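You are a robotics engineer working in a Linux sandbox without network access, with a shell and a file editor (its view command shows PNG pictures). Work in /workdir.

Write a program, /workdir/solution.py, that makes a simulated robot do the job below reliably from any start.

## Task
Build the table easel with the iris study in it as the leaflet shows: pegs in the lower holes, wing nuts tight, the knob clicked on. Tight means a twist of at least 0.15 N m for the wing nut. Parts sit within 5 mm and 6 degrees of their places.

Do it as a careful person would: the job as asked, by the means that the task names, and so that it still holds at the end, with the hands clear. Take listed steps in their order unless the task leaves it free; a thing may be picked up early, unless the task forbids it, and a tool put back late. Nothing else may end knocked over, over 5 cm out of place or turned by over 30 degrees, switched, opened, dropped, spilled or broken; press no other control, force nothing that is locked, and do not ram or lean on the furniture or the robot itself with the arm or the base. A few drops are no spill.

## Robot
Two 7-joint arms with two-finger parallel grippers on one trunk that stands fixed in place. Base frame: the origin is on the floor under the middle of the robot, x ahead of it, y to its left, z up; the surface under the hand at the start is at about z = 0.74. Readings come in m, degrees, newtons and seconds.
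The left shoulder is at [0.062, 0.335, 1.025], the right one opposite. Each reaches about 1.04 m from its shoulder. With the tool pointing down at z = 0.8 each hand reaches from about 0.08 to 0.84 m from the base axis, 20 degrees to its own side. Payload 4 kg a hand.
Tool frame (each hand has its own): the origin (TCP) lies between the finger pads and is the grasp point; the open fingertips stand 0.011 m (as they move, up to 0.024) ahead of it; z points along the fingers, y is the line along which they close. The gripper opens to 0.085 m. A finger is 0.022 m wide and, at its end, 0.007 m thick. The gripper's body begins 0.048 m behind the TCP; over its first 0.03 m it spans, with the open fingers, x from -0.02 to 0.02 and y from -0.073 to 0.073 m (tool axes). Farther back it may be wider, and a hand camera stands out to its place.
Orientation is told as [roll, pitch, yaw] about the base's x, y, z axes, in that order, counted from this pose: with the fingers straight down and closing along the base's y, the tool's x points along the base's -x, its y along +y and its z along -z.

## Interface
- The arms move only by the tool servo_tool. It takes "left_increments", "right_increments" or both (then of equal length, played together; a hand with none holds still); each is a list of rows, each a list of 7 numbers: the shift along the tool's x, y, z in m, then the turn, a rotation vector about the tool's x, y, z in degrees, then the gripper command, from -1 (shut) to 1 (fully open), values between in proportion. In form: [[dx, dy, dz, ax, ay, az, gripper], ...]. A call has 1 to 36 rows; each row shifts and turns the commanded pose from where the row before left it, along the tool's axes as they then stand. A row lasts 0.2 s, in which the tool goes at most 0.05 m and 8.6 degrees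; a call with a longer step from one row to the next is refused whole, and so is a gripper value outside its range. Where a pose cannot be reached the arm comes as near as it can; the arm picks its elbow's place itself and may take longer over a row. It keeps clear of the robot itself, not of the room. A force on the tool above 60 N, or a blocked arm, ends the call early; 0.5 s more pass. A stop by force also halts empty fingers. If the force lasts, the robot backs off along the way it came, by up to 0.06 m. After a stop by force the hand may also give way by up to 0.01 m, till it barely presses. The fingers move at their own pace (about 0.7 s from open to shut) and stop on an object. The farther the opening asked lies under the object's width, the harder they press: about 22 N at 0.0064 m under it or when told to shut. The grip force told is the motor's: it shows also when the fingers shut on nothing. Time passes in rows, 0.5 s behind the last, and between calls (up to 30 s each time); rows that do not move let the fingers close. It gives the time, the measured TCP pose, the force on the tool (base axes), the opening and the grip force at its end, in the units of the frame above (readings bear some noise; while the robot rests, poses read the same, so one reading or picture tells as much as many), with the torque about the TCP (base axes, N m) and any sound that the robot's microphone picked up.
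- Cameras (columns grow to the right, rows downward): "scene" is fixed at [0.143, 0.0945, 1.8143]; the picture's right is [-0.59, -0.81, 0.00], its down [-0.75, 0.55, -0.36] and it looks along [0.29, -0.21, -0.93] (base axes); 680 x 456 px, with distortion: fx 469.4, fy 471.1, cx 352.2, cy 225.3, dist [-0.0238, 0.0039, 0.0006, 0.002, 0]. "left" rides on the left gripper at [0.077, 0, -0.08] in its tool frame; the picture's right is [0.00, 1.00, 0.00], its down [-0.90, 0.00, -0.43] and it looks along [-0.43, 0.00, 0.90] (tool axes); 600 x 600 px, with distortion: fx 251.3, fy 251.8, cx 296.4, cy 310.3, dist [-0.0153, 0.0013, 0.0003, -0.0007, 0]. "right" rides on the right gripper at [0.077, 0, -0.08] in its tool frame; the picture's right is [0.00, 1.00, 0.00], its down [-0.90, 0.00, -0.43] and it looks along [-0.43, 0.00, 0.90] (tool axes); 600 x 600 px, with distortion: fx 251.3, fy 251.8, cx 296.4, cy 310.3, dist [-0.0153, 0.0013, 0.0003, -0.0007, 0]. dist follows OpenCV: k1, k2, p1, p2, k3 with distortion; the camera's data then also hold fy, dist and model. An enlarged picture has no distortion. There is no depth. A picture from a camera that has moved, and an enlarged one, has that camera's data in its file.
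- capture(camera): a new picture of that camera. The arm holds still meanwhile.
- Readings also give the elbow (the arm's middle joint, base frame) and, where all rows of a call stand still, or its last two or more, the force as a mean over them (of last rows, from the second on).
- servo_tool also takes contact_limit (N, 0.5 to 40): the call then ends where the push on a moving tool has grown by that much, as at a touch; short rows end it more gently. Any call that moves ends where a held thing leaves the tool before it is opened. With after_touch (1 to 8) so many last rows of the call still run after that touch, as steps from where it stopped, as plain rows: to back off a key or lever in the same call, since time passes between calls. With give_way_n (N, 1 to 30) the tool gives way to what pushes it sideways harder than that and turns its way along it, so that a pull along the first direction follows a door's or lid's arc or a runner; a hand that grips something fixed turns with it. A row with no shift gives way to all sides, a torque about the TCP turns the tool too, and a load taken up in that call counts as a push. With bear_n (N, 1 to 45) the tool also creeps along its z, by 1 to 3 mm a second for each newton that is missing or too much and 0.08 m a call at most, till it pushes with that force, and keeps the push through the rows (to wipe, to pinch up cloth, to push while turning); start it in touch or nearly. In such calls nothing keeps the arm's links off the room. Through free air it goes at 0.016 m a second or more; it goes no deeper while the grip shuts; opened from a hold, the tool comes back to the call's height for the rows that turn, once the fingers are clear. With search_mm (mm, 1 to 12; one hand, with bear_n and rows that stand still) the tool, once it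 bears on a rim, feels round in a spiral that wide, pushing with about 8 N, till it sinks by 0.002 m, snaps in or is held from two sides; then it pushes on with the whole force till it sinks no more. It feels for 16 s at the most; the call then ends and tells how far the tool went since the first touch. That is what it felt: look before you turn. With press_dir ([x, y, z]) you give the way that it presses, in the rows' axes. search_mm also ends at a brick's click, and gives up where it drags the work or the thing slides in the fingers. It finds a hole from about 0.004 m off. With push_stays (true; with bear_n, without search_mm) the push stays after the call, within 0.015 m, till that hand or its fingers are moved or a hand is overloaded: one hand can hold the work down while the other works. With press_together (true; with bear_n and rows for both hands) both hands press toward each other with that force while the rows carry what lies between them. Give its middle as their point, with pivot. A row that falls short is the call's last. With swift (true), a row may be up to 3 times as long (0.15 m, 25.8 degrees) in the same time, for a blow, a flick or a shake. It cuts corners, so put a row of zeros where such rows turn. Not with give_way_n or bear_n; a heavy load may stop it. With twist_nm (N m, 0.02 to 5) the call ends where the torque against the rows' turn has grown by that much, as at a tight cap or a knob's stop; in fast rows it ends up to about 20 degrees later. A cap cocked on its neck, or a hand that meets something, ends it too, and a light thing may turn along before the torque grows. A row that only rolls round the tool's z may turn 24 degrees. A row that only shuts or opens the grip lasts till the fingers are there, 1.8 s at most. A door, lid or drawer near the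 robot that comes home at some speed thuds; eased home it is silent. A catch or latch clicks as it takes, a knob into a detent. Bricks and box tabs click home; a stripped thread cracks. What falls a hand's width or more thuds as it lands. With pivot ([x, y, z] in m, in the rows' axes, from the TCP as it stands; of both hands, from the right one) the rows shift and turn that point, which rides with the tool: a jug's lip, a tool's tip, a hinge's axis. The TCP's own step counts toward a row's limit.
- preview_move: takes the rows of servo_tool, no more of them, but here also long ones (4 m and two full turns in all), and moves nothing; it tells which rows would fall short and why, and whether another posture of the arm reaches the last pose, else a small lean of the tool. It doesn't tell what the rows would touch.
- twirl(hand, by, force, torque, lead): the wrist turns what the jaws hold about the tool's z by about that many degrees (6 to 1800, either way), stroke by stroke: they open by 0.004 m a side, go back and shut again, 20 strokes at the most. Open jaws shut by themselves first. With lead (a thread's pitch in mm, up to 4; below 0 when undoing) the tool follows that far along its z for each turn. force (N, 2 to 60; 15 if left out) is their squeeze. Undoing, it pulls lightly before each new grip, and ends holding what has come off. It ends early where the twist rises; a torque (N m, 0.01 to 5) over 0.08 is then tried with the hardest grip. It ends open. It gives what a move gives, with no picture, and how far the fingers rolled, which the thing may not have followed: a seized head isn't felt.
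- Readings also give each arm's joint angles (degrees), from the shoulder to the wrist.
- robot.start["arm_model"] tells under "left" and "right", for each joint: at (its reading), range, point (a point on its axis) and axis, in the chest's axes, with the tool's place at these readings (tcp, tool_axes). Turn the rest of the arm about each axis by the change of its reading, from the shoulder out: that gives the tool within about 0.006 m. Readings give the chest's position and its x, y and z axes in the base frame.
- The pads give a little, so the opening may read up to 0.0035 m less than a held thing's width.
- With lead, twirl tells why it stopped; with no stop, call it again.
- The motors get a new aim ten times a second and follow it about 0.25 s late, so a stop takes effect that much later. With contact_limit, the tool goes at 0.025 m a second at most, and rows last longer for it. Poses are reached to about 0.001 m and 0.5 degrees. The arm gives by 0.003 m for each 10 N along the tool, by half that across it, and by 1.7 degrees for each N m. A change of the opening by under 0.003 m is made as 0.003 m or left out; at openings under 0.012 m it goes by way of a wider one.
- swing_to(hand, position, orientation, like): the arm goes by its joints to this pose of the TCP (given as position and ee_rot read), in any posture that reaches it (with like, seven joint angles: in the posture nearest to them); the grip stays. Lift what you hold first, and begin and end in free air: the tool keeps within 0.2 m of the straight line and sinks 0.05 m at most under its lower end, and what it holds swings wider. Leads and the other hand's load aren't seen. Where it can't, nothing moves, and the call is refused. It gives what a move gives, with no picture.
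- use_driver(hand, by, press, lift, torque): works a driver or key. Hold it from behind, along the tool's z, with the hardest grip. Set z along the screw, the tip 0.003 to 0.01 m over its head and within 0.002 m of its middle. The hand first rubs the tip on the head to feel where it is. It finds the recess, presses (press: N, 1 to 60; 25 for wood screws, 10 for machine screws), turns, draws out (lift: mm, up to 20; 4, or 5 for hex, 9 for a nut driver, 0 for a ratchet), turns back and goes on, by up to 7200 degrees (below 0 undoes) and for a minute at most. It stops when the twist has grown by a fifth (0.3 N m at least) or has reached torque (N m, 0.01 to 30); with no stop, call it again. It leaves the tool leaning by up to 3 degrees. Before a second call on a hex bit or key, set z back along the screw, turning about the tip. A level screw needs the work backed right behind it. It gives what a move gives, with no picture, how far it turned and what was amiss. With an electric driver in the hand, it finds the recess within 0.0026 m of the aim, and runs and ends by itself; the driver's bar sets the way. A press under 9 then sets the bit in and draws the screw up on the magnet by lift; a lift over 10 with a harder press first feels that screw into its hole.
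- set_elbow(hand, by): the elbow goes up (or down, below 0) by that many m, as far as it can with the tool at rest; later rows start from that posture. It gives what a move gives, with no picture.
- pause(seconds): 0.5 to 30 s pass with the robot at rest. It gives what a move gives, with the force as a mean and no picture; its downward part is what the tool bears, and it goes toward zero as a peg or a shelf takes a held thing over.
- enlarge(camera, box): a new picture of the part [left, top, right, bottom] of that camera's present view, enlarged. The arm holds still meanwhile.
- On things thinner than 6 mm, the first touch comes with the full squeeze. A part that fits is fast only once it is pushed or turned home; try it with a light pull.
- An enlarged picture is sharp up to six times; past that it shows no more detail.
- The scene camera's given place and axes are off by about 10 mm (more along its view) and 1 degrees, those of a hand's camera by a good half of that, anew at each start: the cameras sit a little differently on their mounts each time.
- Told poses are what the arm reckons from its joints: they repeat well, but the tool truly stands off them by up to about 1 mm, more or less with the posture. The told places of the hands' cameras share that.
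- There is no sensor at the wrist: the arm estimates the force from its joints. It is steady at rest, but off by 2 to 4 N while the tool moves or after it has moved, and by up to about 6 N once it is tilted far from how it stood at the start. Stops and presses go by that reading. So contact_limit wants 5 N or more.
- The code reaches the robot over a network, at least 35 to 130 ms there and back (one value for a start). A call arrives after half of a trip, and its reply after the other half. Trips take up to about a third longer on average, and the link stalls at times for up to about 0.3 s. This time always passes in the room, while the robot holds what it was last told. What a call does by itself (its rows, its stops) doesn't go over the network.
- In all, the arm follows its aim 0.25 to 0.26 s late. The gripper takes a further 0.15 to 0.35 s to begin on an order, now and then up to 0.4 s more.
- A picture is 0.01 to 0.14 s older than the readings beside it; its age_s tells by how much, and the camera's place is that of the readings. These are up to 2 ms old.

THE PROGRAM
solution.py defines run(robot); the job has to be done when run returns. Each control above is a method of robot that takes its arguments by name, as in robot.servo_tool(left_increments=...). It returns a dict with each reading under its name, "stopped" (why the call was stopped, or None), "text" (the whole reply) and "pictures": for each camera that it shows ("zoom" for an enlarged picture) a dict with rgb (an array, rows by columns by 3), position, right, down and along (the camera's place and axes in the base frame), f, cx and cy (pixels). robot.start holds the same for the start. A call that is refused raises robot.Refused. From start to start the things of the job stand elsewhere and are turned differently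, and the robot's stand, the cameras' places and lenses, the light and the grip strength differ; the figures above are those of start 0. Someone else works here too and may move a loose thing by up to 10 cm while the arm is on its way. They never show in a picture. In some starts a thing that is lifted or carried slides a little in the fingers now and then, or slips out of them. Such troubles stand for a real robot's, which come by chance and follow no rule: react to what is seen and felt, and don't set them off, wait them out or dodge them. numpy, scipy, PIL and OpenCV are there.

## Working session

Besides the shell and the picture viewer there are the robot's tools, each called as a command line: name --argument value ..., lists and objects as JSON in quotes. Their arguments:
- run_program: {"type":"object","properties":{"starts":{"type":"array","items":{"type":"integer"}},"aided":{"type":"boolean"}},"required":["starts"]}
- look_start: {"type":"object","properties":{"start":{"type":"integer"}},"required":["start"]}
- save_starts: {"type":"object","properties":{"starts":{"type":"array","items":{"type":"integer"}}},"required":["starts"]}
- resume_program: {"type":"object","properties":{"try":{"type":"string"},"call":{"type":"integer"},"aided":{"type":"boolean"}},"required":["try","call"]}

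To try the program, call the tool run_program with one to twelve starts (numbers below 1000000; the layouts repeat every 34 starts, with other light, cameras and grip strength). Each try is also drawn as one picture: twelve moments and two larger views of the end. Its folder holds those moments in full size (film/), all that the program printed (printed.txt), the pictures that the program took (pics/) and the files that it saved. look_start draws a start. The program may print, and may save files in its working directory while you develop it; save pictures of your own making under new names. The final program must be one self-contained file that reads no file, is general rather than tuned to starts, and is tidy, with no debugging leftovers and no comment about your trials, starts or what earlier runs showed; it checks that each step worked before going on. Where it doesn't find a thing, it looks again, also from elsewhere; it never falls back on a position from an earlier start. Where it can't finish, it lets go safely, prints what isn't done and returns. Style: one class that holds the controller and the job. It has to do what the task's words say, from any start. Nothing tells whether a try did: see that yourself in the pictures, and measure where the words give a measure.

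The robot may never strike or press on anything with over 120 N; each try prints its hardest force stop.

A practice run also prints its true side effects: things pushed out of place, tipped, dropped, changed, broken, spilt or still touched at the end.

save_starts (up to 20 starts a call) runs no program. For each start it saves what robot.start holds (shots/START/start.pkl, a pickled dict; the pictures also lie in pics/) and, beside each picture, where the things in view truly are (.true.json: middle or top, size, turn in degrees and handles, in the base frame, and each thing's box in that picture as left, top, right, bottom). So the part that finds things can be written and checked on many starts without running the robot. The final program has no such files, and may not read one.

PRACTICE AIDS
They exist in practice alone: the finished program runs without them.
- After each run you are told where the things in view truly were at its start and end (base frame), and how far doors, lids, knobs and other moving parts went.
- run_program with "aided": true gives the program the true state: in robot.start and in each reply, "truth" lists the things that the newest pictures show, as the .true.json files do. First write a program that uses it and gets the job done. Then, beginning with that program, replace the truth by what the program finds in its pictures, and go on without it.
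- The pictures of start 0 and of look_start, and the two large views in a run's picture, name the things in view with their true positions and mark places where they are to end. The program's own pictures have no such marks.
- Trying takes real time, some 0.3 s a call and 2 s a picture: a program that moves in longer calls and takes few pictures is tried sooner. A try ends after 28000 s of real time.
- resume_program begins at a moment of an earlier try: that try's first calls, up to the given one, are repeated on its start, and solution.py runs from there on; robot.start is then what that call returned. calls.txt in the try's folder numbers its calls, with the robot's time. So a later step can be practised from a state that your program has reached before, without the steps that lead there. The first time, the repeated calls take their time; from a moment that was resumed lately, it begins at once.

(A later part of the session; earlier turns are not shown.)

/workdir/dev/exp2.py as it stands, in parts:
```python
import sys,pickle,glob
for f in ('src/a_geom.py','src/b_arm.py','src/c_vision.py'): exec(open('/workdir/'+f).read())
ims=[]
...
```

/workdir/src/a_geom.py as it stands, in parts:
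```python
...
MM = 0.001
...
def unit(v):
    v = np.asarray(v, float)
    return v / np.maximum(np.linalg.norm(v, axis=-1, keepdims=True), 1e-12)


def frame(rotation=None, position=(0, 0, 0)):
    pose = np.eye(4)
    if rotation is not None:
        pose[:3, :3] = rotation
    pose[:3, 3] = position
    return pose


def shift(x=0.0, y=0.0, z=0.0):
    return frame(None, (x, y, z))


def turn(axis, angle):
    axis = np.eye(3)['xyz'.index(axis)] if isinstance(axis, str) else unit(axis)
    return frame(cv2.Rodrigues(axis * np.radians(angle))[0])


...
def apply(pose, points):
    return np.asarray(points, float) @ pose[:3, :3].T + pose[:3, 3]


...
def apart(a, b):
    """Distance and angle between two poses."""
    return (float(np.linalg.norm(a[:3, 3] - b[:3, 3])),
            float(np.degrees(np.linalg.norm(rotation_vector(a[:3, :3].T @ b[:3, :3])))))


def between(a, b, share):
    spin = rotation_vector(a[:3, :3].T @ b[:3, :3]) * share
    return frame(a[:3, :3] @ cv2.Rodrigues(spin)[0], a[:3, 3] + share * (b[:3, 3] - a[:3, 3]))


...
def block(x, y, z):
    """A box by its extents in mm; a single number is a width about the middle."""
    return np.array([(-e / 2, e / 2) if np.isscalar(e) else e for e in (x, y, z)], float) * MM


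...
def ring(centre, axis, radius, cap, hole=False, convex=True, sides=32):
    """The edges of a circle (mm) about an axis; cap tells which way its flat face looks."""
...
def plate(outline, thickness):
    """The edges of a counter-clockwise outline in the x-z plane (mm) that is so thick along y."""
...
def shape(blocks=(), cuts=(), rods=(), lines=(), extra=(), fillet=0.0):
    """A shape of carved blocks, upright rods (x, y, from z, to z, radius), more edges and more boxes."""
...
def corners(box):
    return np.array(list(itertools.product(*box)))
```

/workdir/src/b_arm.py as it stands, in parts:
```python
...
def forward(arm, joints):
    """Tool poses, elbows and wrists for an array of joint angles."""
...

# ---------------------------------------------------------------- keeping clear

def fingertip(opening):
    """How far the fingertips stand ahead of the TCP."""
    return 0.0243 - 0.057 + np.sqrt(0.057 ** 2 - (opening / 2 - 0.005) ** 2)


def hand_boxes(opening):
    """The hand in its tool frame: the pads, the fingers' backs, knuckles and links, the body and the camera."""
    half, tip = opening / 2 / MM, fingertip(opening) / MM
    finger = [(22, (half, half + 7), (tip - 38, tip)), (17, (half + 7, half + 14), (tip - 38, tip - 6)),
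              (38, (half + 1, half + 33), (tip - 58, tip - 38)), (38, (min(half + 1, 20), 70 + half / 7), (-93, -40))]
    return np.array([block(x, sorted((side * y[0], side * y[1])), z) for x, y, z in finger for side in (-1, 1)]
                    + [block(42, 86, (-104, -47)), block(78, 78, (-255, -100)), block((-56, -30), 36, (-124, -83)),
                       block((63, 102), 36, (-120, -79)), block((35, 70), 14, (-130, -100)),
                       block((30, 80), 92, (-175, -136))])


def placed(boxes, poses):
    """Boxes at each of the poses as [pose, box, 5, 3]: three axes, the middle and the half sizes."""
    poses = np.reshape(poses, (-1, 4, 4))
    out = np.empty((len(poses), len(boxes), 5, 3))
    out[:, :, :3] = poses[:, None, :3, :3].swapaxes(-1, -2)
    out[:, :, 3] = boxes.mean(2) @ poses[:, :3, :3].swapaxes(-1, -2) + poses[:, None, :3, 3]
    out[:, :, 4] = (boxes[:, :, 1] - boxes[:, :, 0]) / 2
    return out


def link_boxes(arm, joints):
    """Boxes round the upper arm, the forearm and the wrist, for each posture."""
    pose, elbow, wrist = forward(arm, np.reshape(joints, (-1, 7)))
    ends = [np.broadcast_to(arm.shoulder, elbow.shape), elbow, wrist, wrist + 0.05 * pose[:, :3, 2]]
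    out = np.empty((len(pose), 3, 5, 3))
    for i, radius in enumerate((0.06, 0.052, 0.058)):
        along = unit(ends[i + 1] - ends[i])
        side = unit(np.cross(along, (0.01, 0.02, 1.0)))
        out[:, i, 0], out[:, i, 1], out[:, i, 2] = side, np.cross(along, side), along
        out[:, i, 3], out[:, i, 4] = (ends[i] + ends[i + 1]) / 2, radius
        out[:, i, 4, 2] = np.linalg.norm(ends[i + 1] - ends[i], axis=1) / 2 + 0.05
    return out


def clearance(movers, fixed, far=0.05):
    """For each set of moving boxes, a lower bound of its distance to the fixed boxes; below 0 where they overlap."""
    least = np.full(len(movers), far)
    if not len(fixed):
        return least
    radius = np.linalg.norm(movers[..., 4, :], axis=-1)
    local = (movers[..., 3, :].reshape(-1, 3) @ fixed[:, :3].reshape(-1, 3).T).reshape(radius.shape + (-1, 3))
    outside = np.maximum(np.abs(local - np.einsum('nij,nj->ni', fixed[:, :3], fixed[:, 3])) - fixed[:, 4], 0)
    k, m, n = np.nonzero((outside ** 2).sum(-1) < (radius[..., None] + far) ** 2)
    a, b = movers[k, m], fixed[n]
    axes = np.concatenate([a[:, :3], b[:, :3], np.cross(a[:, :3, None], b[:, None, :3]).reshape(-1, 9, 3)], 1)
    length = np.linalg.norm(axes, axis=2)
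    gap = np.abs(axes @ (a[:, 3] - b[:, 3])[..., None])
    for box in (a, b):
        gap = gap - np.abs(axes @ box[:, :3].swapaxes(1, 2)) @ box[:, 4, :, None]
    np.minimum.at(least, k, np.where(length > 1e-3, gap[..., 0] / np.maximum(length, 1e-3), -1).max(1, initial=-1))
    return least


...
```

View /workdir/pics/m1.png

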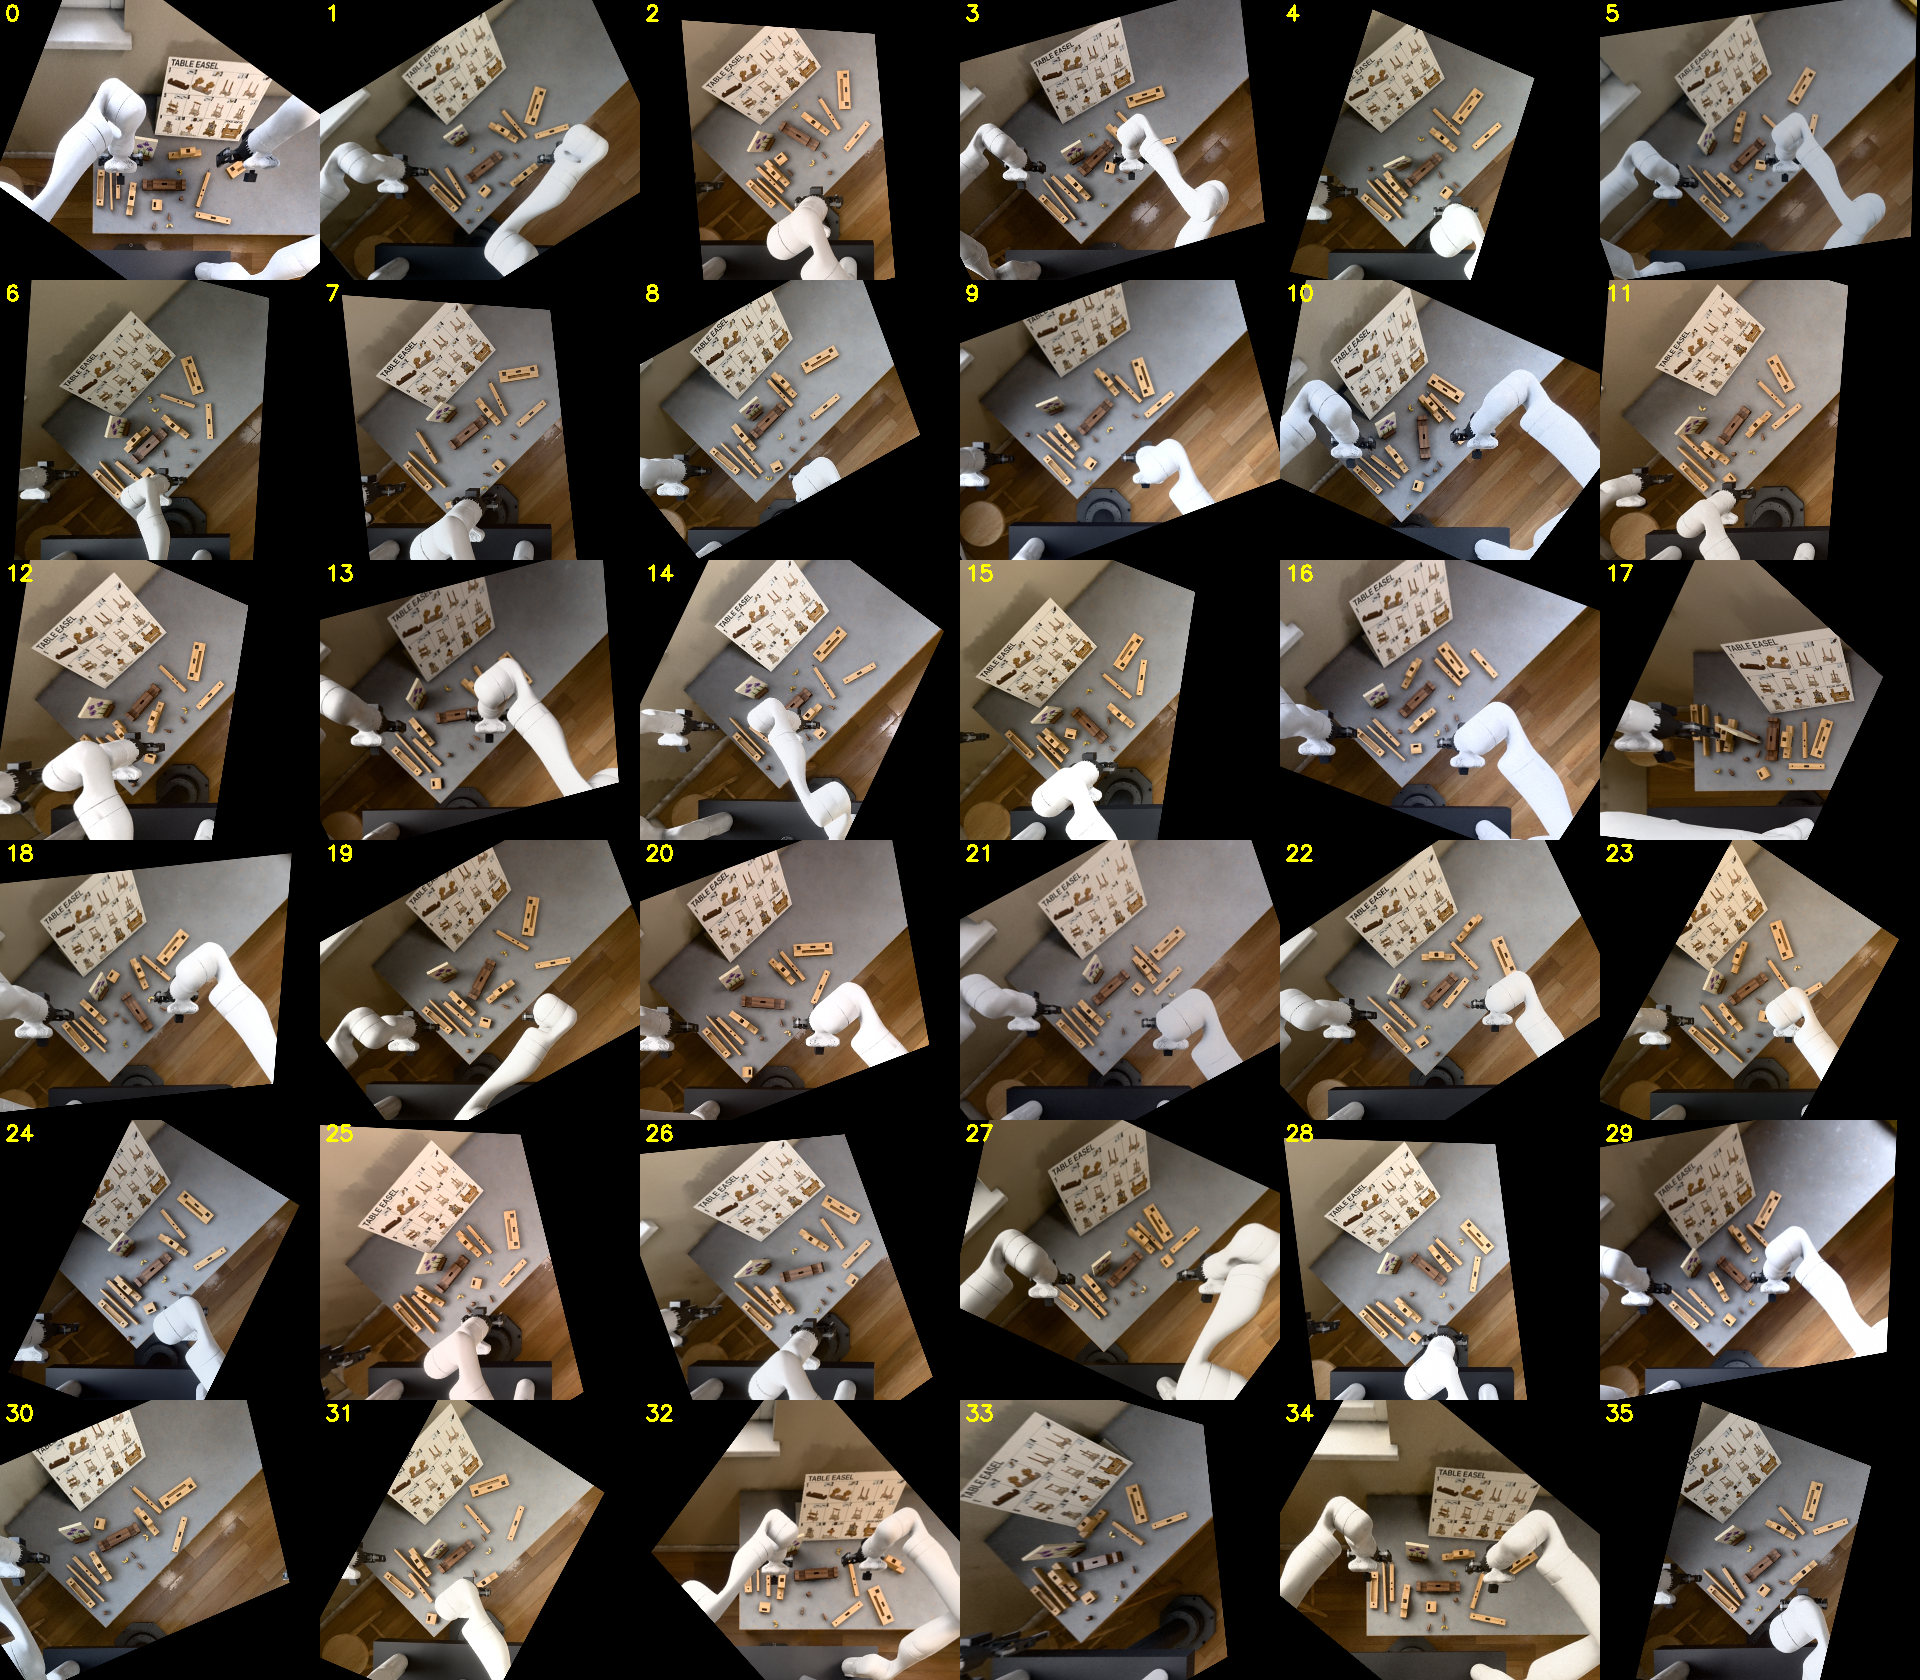

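```bash
cd /workdir && python3 - <<'EOF'
s=open('src/b_arm.py').read()
s=s.replace('''

# ---------------------------------------------------------------- keeping clear
''','''

def track(arm, joints, poses):
    """The joint angles along the poses when the joints move as little as they can; None where they can't follow."""
    path = []
    for pose in poses:
        for _ in range(8):
            tools = forward(arm, joints + np.vstack([np.zeros(7), 0.01 * np.eye(7)]))[0]
            tools = np.concatenate([tools, pose[None]])
            spin = tools[1:, :3, :3] @ tools[0, :3, :3].T
            change = np.hstack([tools[1:, :3, 3] - tools[0, :3, 3],
                                0.15 * (spin[:, [2, 0, 1], [1, 2, 0]] - spin[:, [1, 2, 0], [2, 0, 1]])])
            if np.linalg.norm(change[7]) < 0.001:
                break
            slope = change[:7].T / 0.01
            joints = joints + slope.T @ np.linalg.solve(slope @ slope.T + 2e-8 * np.eye(6), change[7])
        else:
            return None
        if (joints < arm.range[:, 0] + 2).any() or (joints > arm.range[:, 1] - 2).any():
            return None
        path.append(joints)
    return np.array(path)


def straight(start, end, pace=0.04, spin=7.5):
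    """Poses on the straight way from one pose to another, so many metres and degrees apart at the most."""
    distance, angle = apart(start, end)
    count = int(max(np.ceil(distance / pace - 1e-6), np.ceil(angle / spin - 1e-6), 1))
    return [between(start, end, (i + 1) / count) for i in range(count)]


def by_joints(arm, start, end):
    """Joint angles on the straight way between two postures, so close that the tool takes one row for each."""
    tools = forward(arm, np.linspace(start, end, 41))[0]
    cosines = (np.einsum('nij,nij->n', tools[1:, :3, :3], tools[:-1, :3, :3]) - 1) / 2
    rows = np.maximum(np.linalg.norm(np.diff(tools[:, :3, 3], axis=0), axis=1) / 0.045,
                      np.degrees(np.arccos(np.clip(cosines, -1, 1))) / 8)
    rows = np.cumsum(np.append(0, np.maximum(rows, np.abs(end - start).max() / 40 / 12) + 1e-6))
    shares = np.interp(np.linspace(0, rows[-1], int(rows[-1]) + 2)[1:], rows, np.linspace(0, 1, 41))
    return start + shares[:, None] * (end - start)


# ---------------------------------------------------------------- keeping clear
''')
old=s[s.index('def hand_boxes'):s.index('def placed')]
s=s.replace(old,'''def hand_boxes(opening, wider=0.0):
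    """The hand in its tool frame: the pads, the fingers' backs, knuckles and links, the body, camera and wrist.

    The fingers' boxes also hold them when they are opened so much wider.
    """
    inner, outer = opening / 2 / MM, (opening + wider) / 2 / MM
    tip, root = fingertip(opening) / MM, fingertip(opening + wider) / MM - 38
    finger = [(22, (inner, outer + 7), (root, tip)), (17, (inner + 7, outer + 14), (root, tip - 6)),
              (40, (inner + 1, outer + 34), (root - 20, tip - 38)),
              (40, (min(inner + 1, 20), 71 + outer / 7), (-93, -39))]
    return np.array([block(x, sorted((side * y[0], side * y[1])), z) for x, y, z in finger for side in (-1, 1)]
                    + [block(46, 88, (-104, -45)), block(82, 82, (-255, -98)), block((-59, -30), 40, (-126, -80)),
                       block((60, 105), 40, (-122, -76)), block((35, 70), 18, (-132, -98)),
                       block((30, 83), 96, (-177, -133)), block(110, 110, (-365, -255))])


''')
old=s[s.index('def placed'):s.index('def link_boxes')]
s=s.replace(old,'''def placed(boxes, poses):
    """Boxes at each of the poses as [pose, box, 5, 3]: three axes, the middle and the half sizes."""
    poses = np.reshape(poses, (-1, 4, 4))
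    out = np.empty((len(poses), boxes.shape[-3], 5, 3))
    out[:, :, :3] = poses[:, None, :3, :3].swapaxes(-1, -2)
    out[:, :, 3] = boxes.mean(-1) @ poses[:, :3, :3].swapaxes(-1, -2) + poses[:, None, :3, 3]
    out[:, :, 4] = (boxes[..., 1] - boxes[..., 0]) / 2
    return out


''')
old=s[s.index('def link_boxes'):s.index('def clearance')]
s=s.replace(old,'''def link_boxes(arm, joints):
    """Boxes round the upper arm and the forearm, for each posture."""
    _, elbow, wrist = forward(arm, np.reshape(joints, (-1, 7)))
    ends = [np.broadcast_to(arm.shoulder, elbow.shape), elbow, wrist]
    out = np.empty((len(elbow), 2, 5, 3))
    for i, radius in enumerate((0.06, 0.052)):
        along = unit(ends[i + 1] - ends[i])
        side = unit(np.cross(along, (0.01, 0.02, 1.0)))
        out[:, i, 0], out[:, i, 1], out[:, i, 2] = side, np.cross(along, side), along
        out[:, i, 3], out[:, i, 4] = (ends[i] + ends[i + 1]) / 2 + 0.02 * along, radius
        out[:, i, 4, 2] = np.linalg.norm(ends[i + 1] - ends[i], axis=1) / 2 + 0.03
    return out


''')
s=s.replace("    if not len(fixed):\n        return least","    if not len(fixed) or not len(movers):\n        return least")
open('src/b_arm.py','w').write(s)
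EOF
cat > src/d_parts.py <<'EOF'


# ---------------------------------------------------------------- the parts

def pair(make):
    """What make gives for the left and for the right side, in one list."""
    return [thing for side in (-1, 1) for thing in make(side)]


def bores(radius, height):
    return pair(lambda s: ring((70 * s, 0, 0), 2, radius, -1, True) + ring((70 * s, 0, height), 2, radius, 1, True))


def slot(floor=-1):
    return block(25, 11, (floor, 60))


def kind(form, tone, rests, grips, turns=1, heavy=False):
    """A kind of part.

    rests names the axes that may point up as it lies loose, the usual one first. grips lists the
    closing axis and the block between the pads, with 'round' where they touch it along a line only.
    Turned about its z by a turns-th of a circle, it is the same.
    """
    ups = {'z': np.eye(4), '-z': turn('x', 180), 'y': turn('x', 90), '-y': turn('x', -90),
           'x': turn('y', -90), '-x': turn('y', 90)}
    lying = []
    for name in rests.split():
        outline = apply(ups[name], corners(form.bounds))
        lying.append(shift(*-outline.mean(0)[:2], -outline[:, 2].min()) @ ups[name])
    return Record(form=form, tone=tone, rests=lying, grips=grips, heavy=heavy, grasps=None,
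                  alike=np.array([turn('z', 360 * i / turns) for i in range(turns)]))


WING = [(6.5, 1.65), (11.9, 4.1), (16.7, 12.9), (15.8, 17.7), (11.3, 17.7), (6.2, 10.1)]
KINDS = {
    'sole': kind(shape([block(210, 50, (0, 28))],
                       [slot(12)] + pair(lambda s: [block((70 * s - 15.5, 70 * s + 15.5), 60, (12, 40))])),
                 'dark', 'z -z y', [('y', block(100, 50, (0, 28))), ('z', block(100, 50, (0, 28)))], 2, heavy=True),
    'foot': kind(shape([block(30, (-85, 75), (0, 20)), block(30, 72, (0, 52))],
                       [block(40, 51, (-1, 12)), block(19, 19, (24, 60))], [(0, -66, 20, 32.5, 4)],
                       ring((0, -66, 33.5), 2, 3.3, 1) + ring((0, -66, 20), 2, 4, 1, convex=False), fillet=0.6),
                 'light', 'z x -x -z', [('x', block(30, 72, (12, 52))), ('y', block(30, 72, (20, 52)))]),
    'upright': kind(shape([block(18, 18, (0, 178))], [], [(0, 0, 178, 201, 3)],
                          pair(lambda s: ring((0, 9 * s, 58), 1, 4.4, s, True) + ring((0, 9 * s, 86), 1, 4.4, s, True))
                          + ring((0, 0, 201), 2, 2, 1), fillet=0.3),
                    'light', '-y x', [('x', block(18, 18, (0, 178))), ('y', block(18, 18, (0, 178)))], 2),
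    'peg': kind(shape(rods=[(0, 0, 0, 19, 7), (0, 0, -16, 0, 4)], extra=[block(4, 4, (-17, 20))],
                      lines=ring((0, 0, 0), 2, 7, -1) + ring((0, 0, 20), 2, 6, 1) + ring((0, 0, -17), 2, 3, -1)),
                'dark', 'y -z', [('x', block(14, 14, (0, 19)), 'round')], 12),
    'trough': kind(shape([block(176, 34, (0, 16))], [block(116, 24, (5, 30))], lines=bores(4.6, 16), fillet=0.3),
                   'light', 'z -z y', [('y', block(176, 34, (0, 16))), ('z', block(176, 34, (0, 16)))], 2),
    'ledge': kind(shape([block(190, (-40, 18), (0, 16))], [slot(), block(108, (-28, -14.4), (5, 30))]
                        + pair(lambda s: [block((70 * s - 9.5, 70 * s + 9.5), 19, 60)]), fillet=0.3),
                  'light', 'z -z y -y', [('y', block(190, (-40, 18), (0, 16))), ('z', block(190, (-40, 18), (0, 16)))]),
    'rail': kind(shape([block(176, 28.5, (0, 12))], [slot()], lines=bores(3.87, 12), fillet=0.3),
                 'light', 'z y', [('y', block(176, 28.5, (0, 12))), ('z', block(176, 28.5, (0, 12)))], 2),
    'nut': kind(shape(rods=[(0, 0, 0, 9.15, 6.5)], extra=[block(33.4, 2.5, (1.65, 17.7))],
                      lines=ring((0, 0, 0), 2, 6.5, -1) + ring((0, 0, 9.15), 2, 6.5, 1)
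                      + pair(lambda s: plate([(s * x, z) for x, z in WING][::s], 2.5))),
                'brass', 'y z', [('x', block(33.4, 13, (10, 17.7)), 'round'), ('y', block(13, 13, (0, 9.15)), 'round')], 2),
    'mast': kind(shape([block(24, 10, (0, 248))], [], [(0, 0, 248, 257, 3)], ring((0, 0, 257), 2, 2.5, 1), fillet=0.7),
                 'light', 'x y', [('y', block(24, 10, (0, 248))), ('x', block(24, 10, (0, 248)))], 2),
    'study': kind(shape([block(100, 12, (0, 147))], fillet=0.3),
                  'paper', 'z -y y x -x', [('y', block(100, 12, (75, 147)))]),
    'clamp': kind(shape([block(52, (-35, 12), (0, 18))], [block(25.5, 11.5, 60), block(60, (-28.6, -13.5), (-1, 5))],
                        fillet=0.7),
                  'light', 'z -z y -y x -x', [('x', block(52, (-35, 12), (0, 18))), ('y', block(52, (-35, 12), (0, 18))),
                                              ('z', block(52, (-35, 12), (0, 18)))]),
    'knob': kind(shape(rods=[(0, 0, 0, 13, 11)], extra=[block(8, 8, (0, 16))],
                       lines=ring((0, 0, 0), 2, 11, -1) + ring((0, 0, 13), 2, 11, 1)),
                 'dark', 'z -z y', [('x', block(22, 22, (0, 13)), 'round')], 12),
}
FINGER_ROOM = 0.007


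def grasps_of(sort):
    """All the ways to pinch a kind of part: tool poses in its frame, widths, the hand's boxes and costs."""
    if sort.grasps is not None:
        return sort.grasps
    tools, widths, costs = [], [], []
    for name, box, *touch in sort.grips:
        closing = 'xyz'.index(name)
        short, long = sorted({0, 1, 2} - {closing}, key=lambda a: box[a, 1] - box[a, 0])
        if touch:
            short, long = 1 - closing, 2
        size, width = box[:, 1] - box[:, 0], box[closing, 1] - box[closing, 0]
        spots = np.tile(box.mean(1), (int(size[long] / 0.002) + 1, 1 if touch else int(size[short] / 0.002) + 1, 1))
        spots[..., long] += np.linspace(-0.48, 0.48, spots.shape[0])[:, None] * size[long]
        spots[..., short] += 0 if touch else np.linspace(-0.45, 0.45, spots.shape[1]) * size[short]
        spots = spots.reshape(-1, 3)
        full = min(len(spots), 11 if touch else 110)
        pace = np.clip(size[long] / 8, 0.0025, 0.012)
        for angle in np.radians(np.arange(0, 360, 15)):
            z = np.cos(angle) * np.eye(3)[long] + np.sin(angle) * np.eye(3)[short]
            rotation = np.stack([np.cross(np.eye(3)[closing], z), np.eye(3)[closing], z], 1)
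            depths = [np.sign(z[short]) * (size[short] / 2 - spare - 0.011 * abs(z[long]))
                      for spare in (0.0022, 0.006, 0.013, 0.022)] if abs(z[short]) > 0.01 else [0.0]
            for depth, along in itertools.product(depths, np.arange(-size[long] / 2 - 0.005, size[long] / 2 + 0.01, pace)):
                tip = box.mean(1) + depth * np.eye(3)[short] + along * np.eye(3)[long]
                seen = (spots - tip) @ rotation
                held = spots[(np.abs(seen[:, 0]) < 0.011) & (seen[:, 2] < 0) & (seen[:, 2] > -0.034)]
                if len(held) < 0.45 * min(full, 60):
                    continue
                lever = np.linalg.norm(np.delete(held.mean(0) - sort.form.middle, closing))
                cost = 2 * (1 - min(len(held) / full, 1)) + (lever / (0.012 if sort.heavy else 0.09)) ** 2
                for flip in (0, 180):
                    tools.append(frame(rotation, tip - z * fingertip(width)) @ turn('z', flip))
                    widths.append(width)
                    costs.append(cost)
    tools, widths, costs = np.array(tools), np.array(widths), np.array(costs)
    boxes = np.array([hand_boxes(w, FINGER_ROOM) for w in np.unique(widths)])[np.unique(widths, return_inverse=True)[1]]
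    fine = (costs < 4) & (clearance(placed(boxes, tools), placed(sort.form.hull, np.eye(4))[0], 0.001) > -0.0003)
    fine = np.nonzero(fine)[0][np.argsort(costs[fine], kind='stable')]
    copies = sort.alike[:max(len(sort.alike) // 2, 1)]
    index = np.repeat(fine, len(copies))
    sort.grasps = Record(tool=(copies @ tools[fine, None]).reshape(-1, 4, 4), width=widths[index],
                         boxes=boxes[index], cost=costs[index])
    return sort.grasps


def step(name, seat, leads, sights, stands=np.eye(4)):
    """A step of the leaflet: the part's seat in the sole's frame, the places that it passes on its way
    there, counted back from the seat, and the points of it that have to be in sight (all in mm)."""
    return Record(name=name, seat=shift(*np.array(seat) * MM) @ stands, leads=np.array(leads) * MM,
                  sights=np.array(sights) * MM)


LEAFLET = (
    [step('foot', (x, 0, 0), [(0, 0, 22)], []) for x in (-70, 70)]
    + [step('upright', (x, 0, 24), [(0, 0, 34)], [(0, 0, 0), (0, 0, -20)]) for x in (-70, 70)]
    + [step('peg', (x, -9, 82), [(0, -23, 0), (0, -45, 0)], [(0, 0, -25)], turn('x', 90)) for x in (-70, 70)]
    + [step('trough', (0, -66, 20), [(0, 0, 19), (0, -15, 45)], []), step('ledge', (0, 0, 89), [(0, 0, 142)], []),
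       step('rail', (0, 0, 202), [(0, 0, 29)], [])]
    + [step('nut', (x, 0, 214), [(0, 0, 17)], []) for x in (-70, 70)]
    + [step('mast', (0, 0, 12), [(0, 0, 208)], [(0, 0, 0), (0, 0, -20)]),
       step('study', (0, -21.2, 94), [(0, 0, 17), (0, -40, 25)], []),
       step('clamp', (0, 0, 236), [(0, 0, 39)], []), step('knob', (0, 0, 260), [(0, 0, 15)], [])])
EOF
cat > dev/load.py <<'EOF'
import sys,pickle,time,glob,json
sys.path.insert(0,'/workdir/dev')
for f in sorted(glob.glob('/workdir/src/[a-z]_*.py')): exec(compile(open(f).read(),f,'exec'))
np.set_printoptions(precision=4,suppress=True,linewidth=160)
EOF
cat > /tmp/t.py <<'EOF'
exec(open('/workdir/dev/load.py').read())
for n,k in KINDS.items():
    t=time.time(); g=grasps_of(k); print(n,len(g.cost),np.unique(g.width,return_counts=True),g.cost.min().round(2),np.median(g.cost).round(2),round(time.time()-t,2))
EOF
python3 /tmp/t.py
```

```text
sole 680 (array([0.028, 0.05 ]), array([342, 338])) 0.0 1.44 0.16
foot 1885 (array([0.03 , 0.072]), array([1219,  666])) 0.0 0.14 0.17
upright 2108 (array([0.018]), array([2108])) 0.05 1.12 0.16
peg 2076 (array([0.014]), array([2076])) 0.01 0.8 0.03
trough 3042 (array([0.016, 0.034]), array([2016, 1026])) 0.0 0.87 0.2
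ledge 2752 (array([0.016, 0.058]), array([1718, 1034])) 0.0 0.79 0.25
rail 2176 (array([0.012 , 0.0285]), array([1600,  576])) 0.0 0.79 0.16
nut 550 (array([0.013 , 0.0334]), array([260, 290])) 0.0 0.4 0.05
mast 2230 (array([0.01 , 0.024]), array([1944,  286])) 0.0 1.25 0.2
study 617 (array([0.012]), array([617])) 0.05 0.31 0.08
clamp 3288 (array([0.018, 0.047, 0.052]), array([1692,  800,  796])) 0.0 0.47 0.15
knob 3480 (array([0.022]), array([3480])) 0.0 0.29 0.03
```

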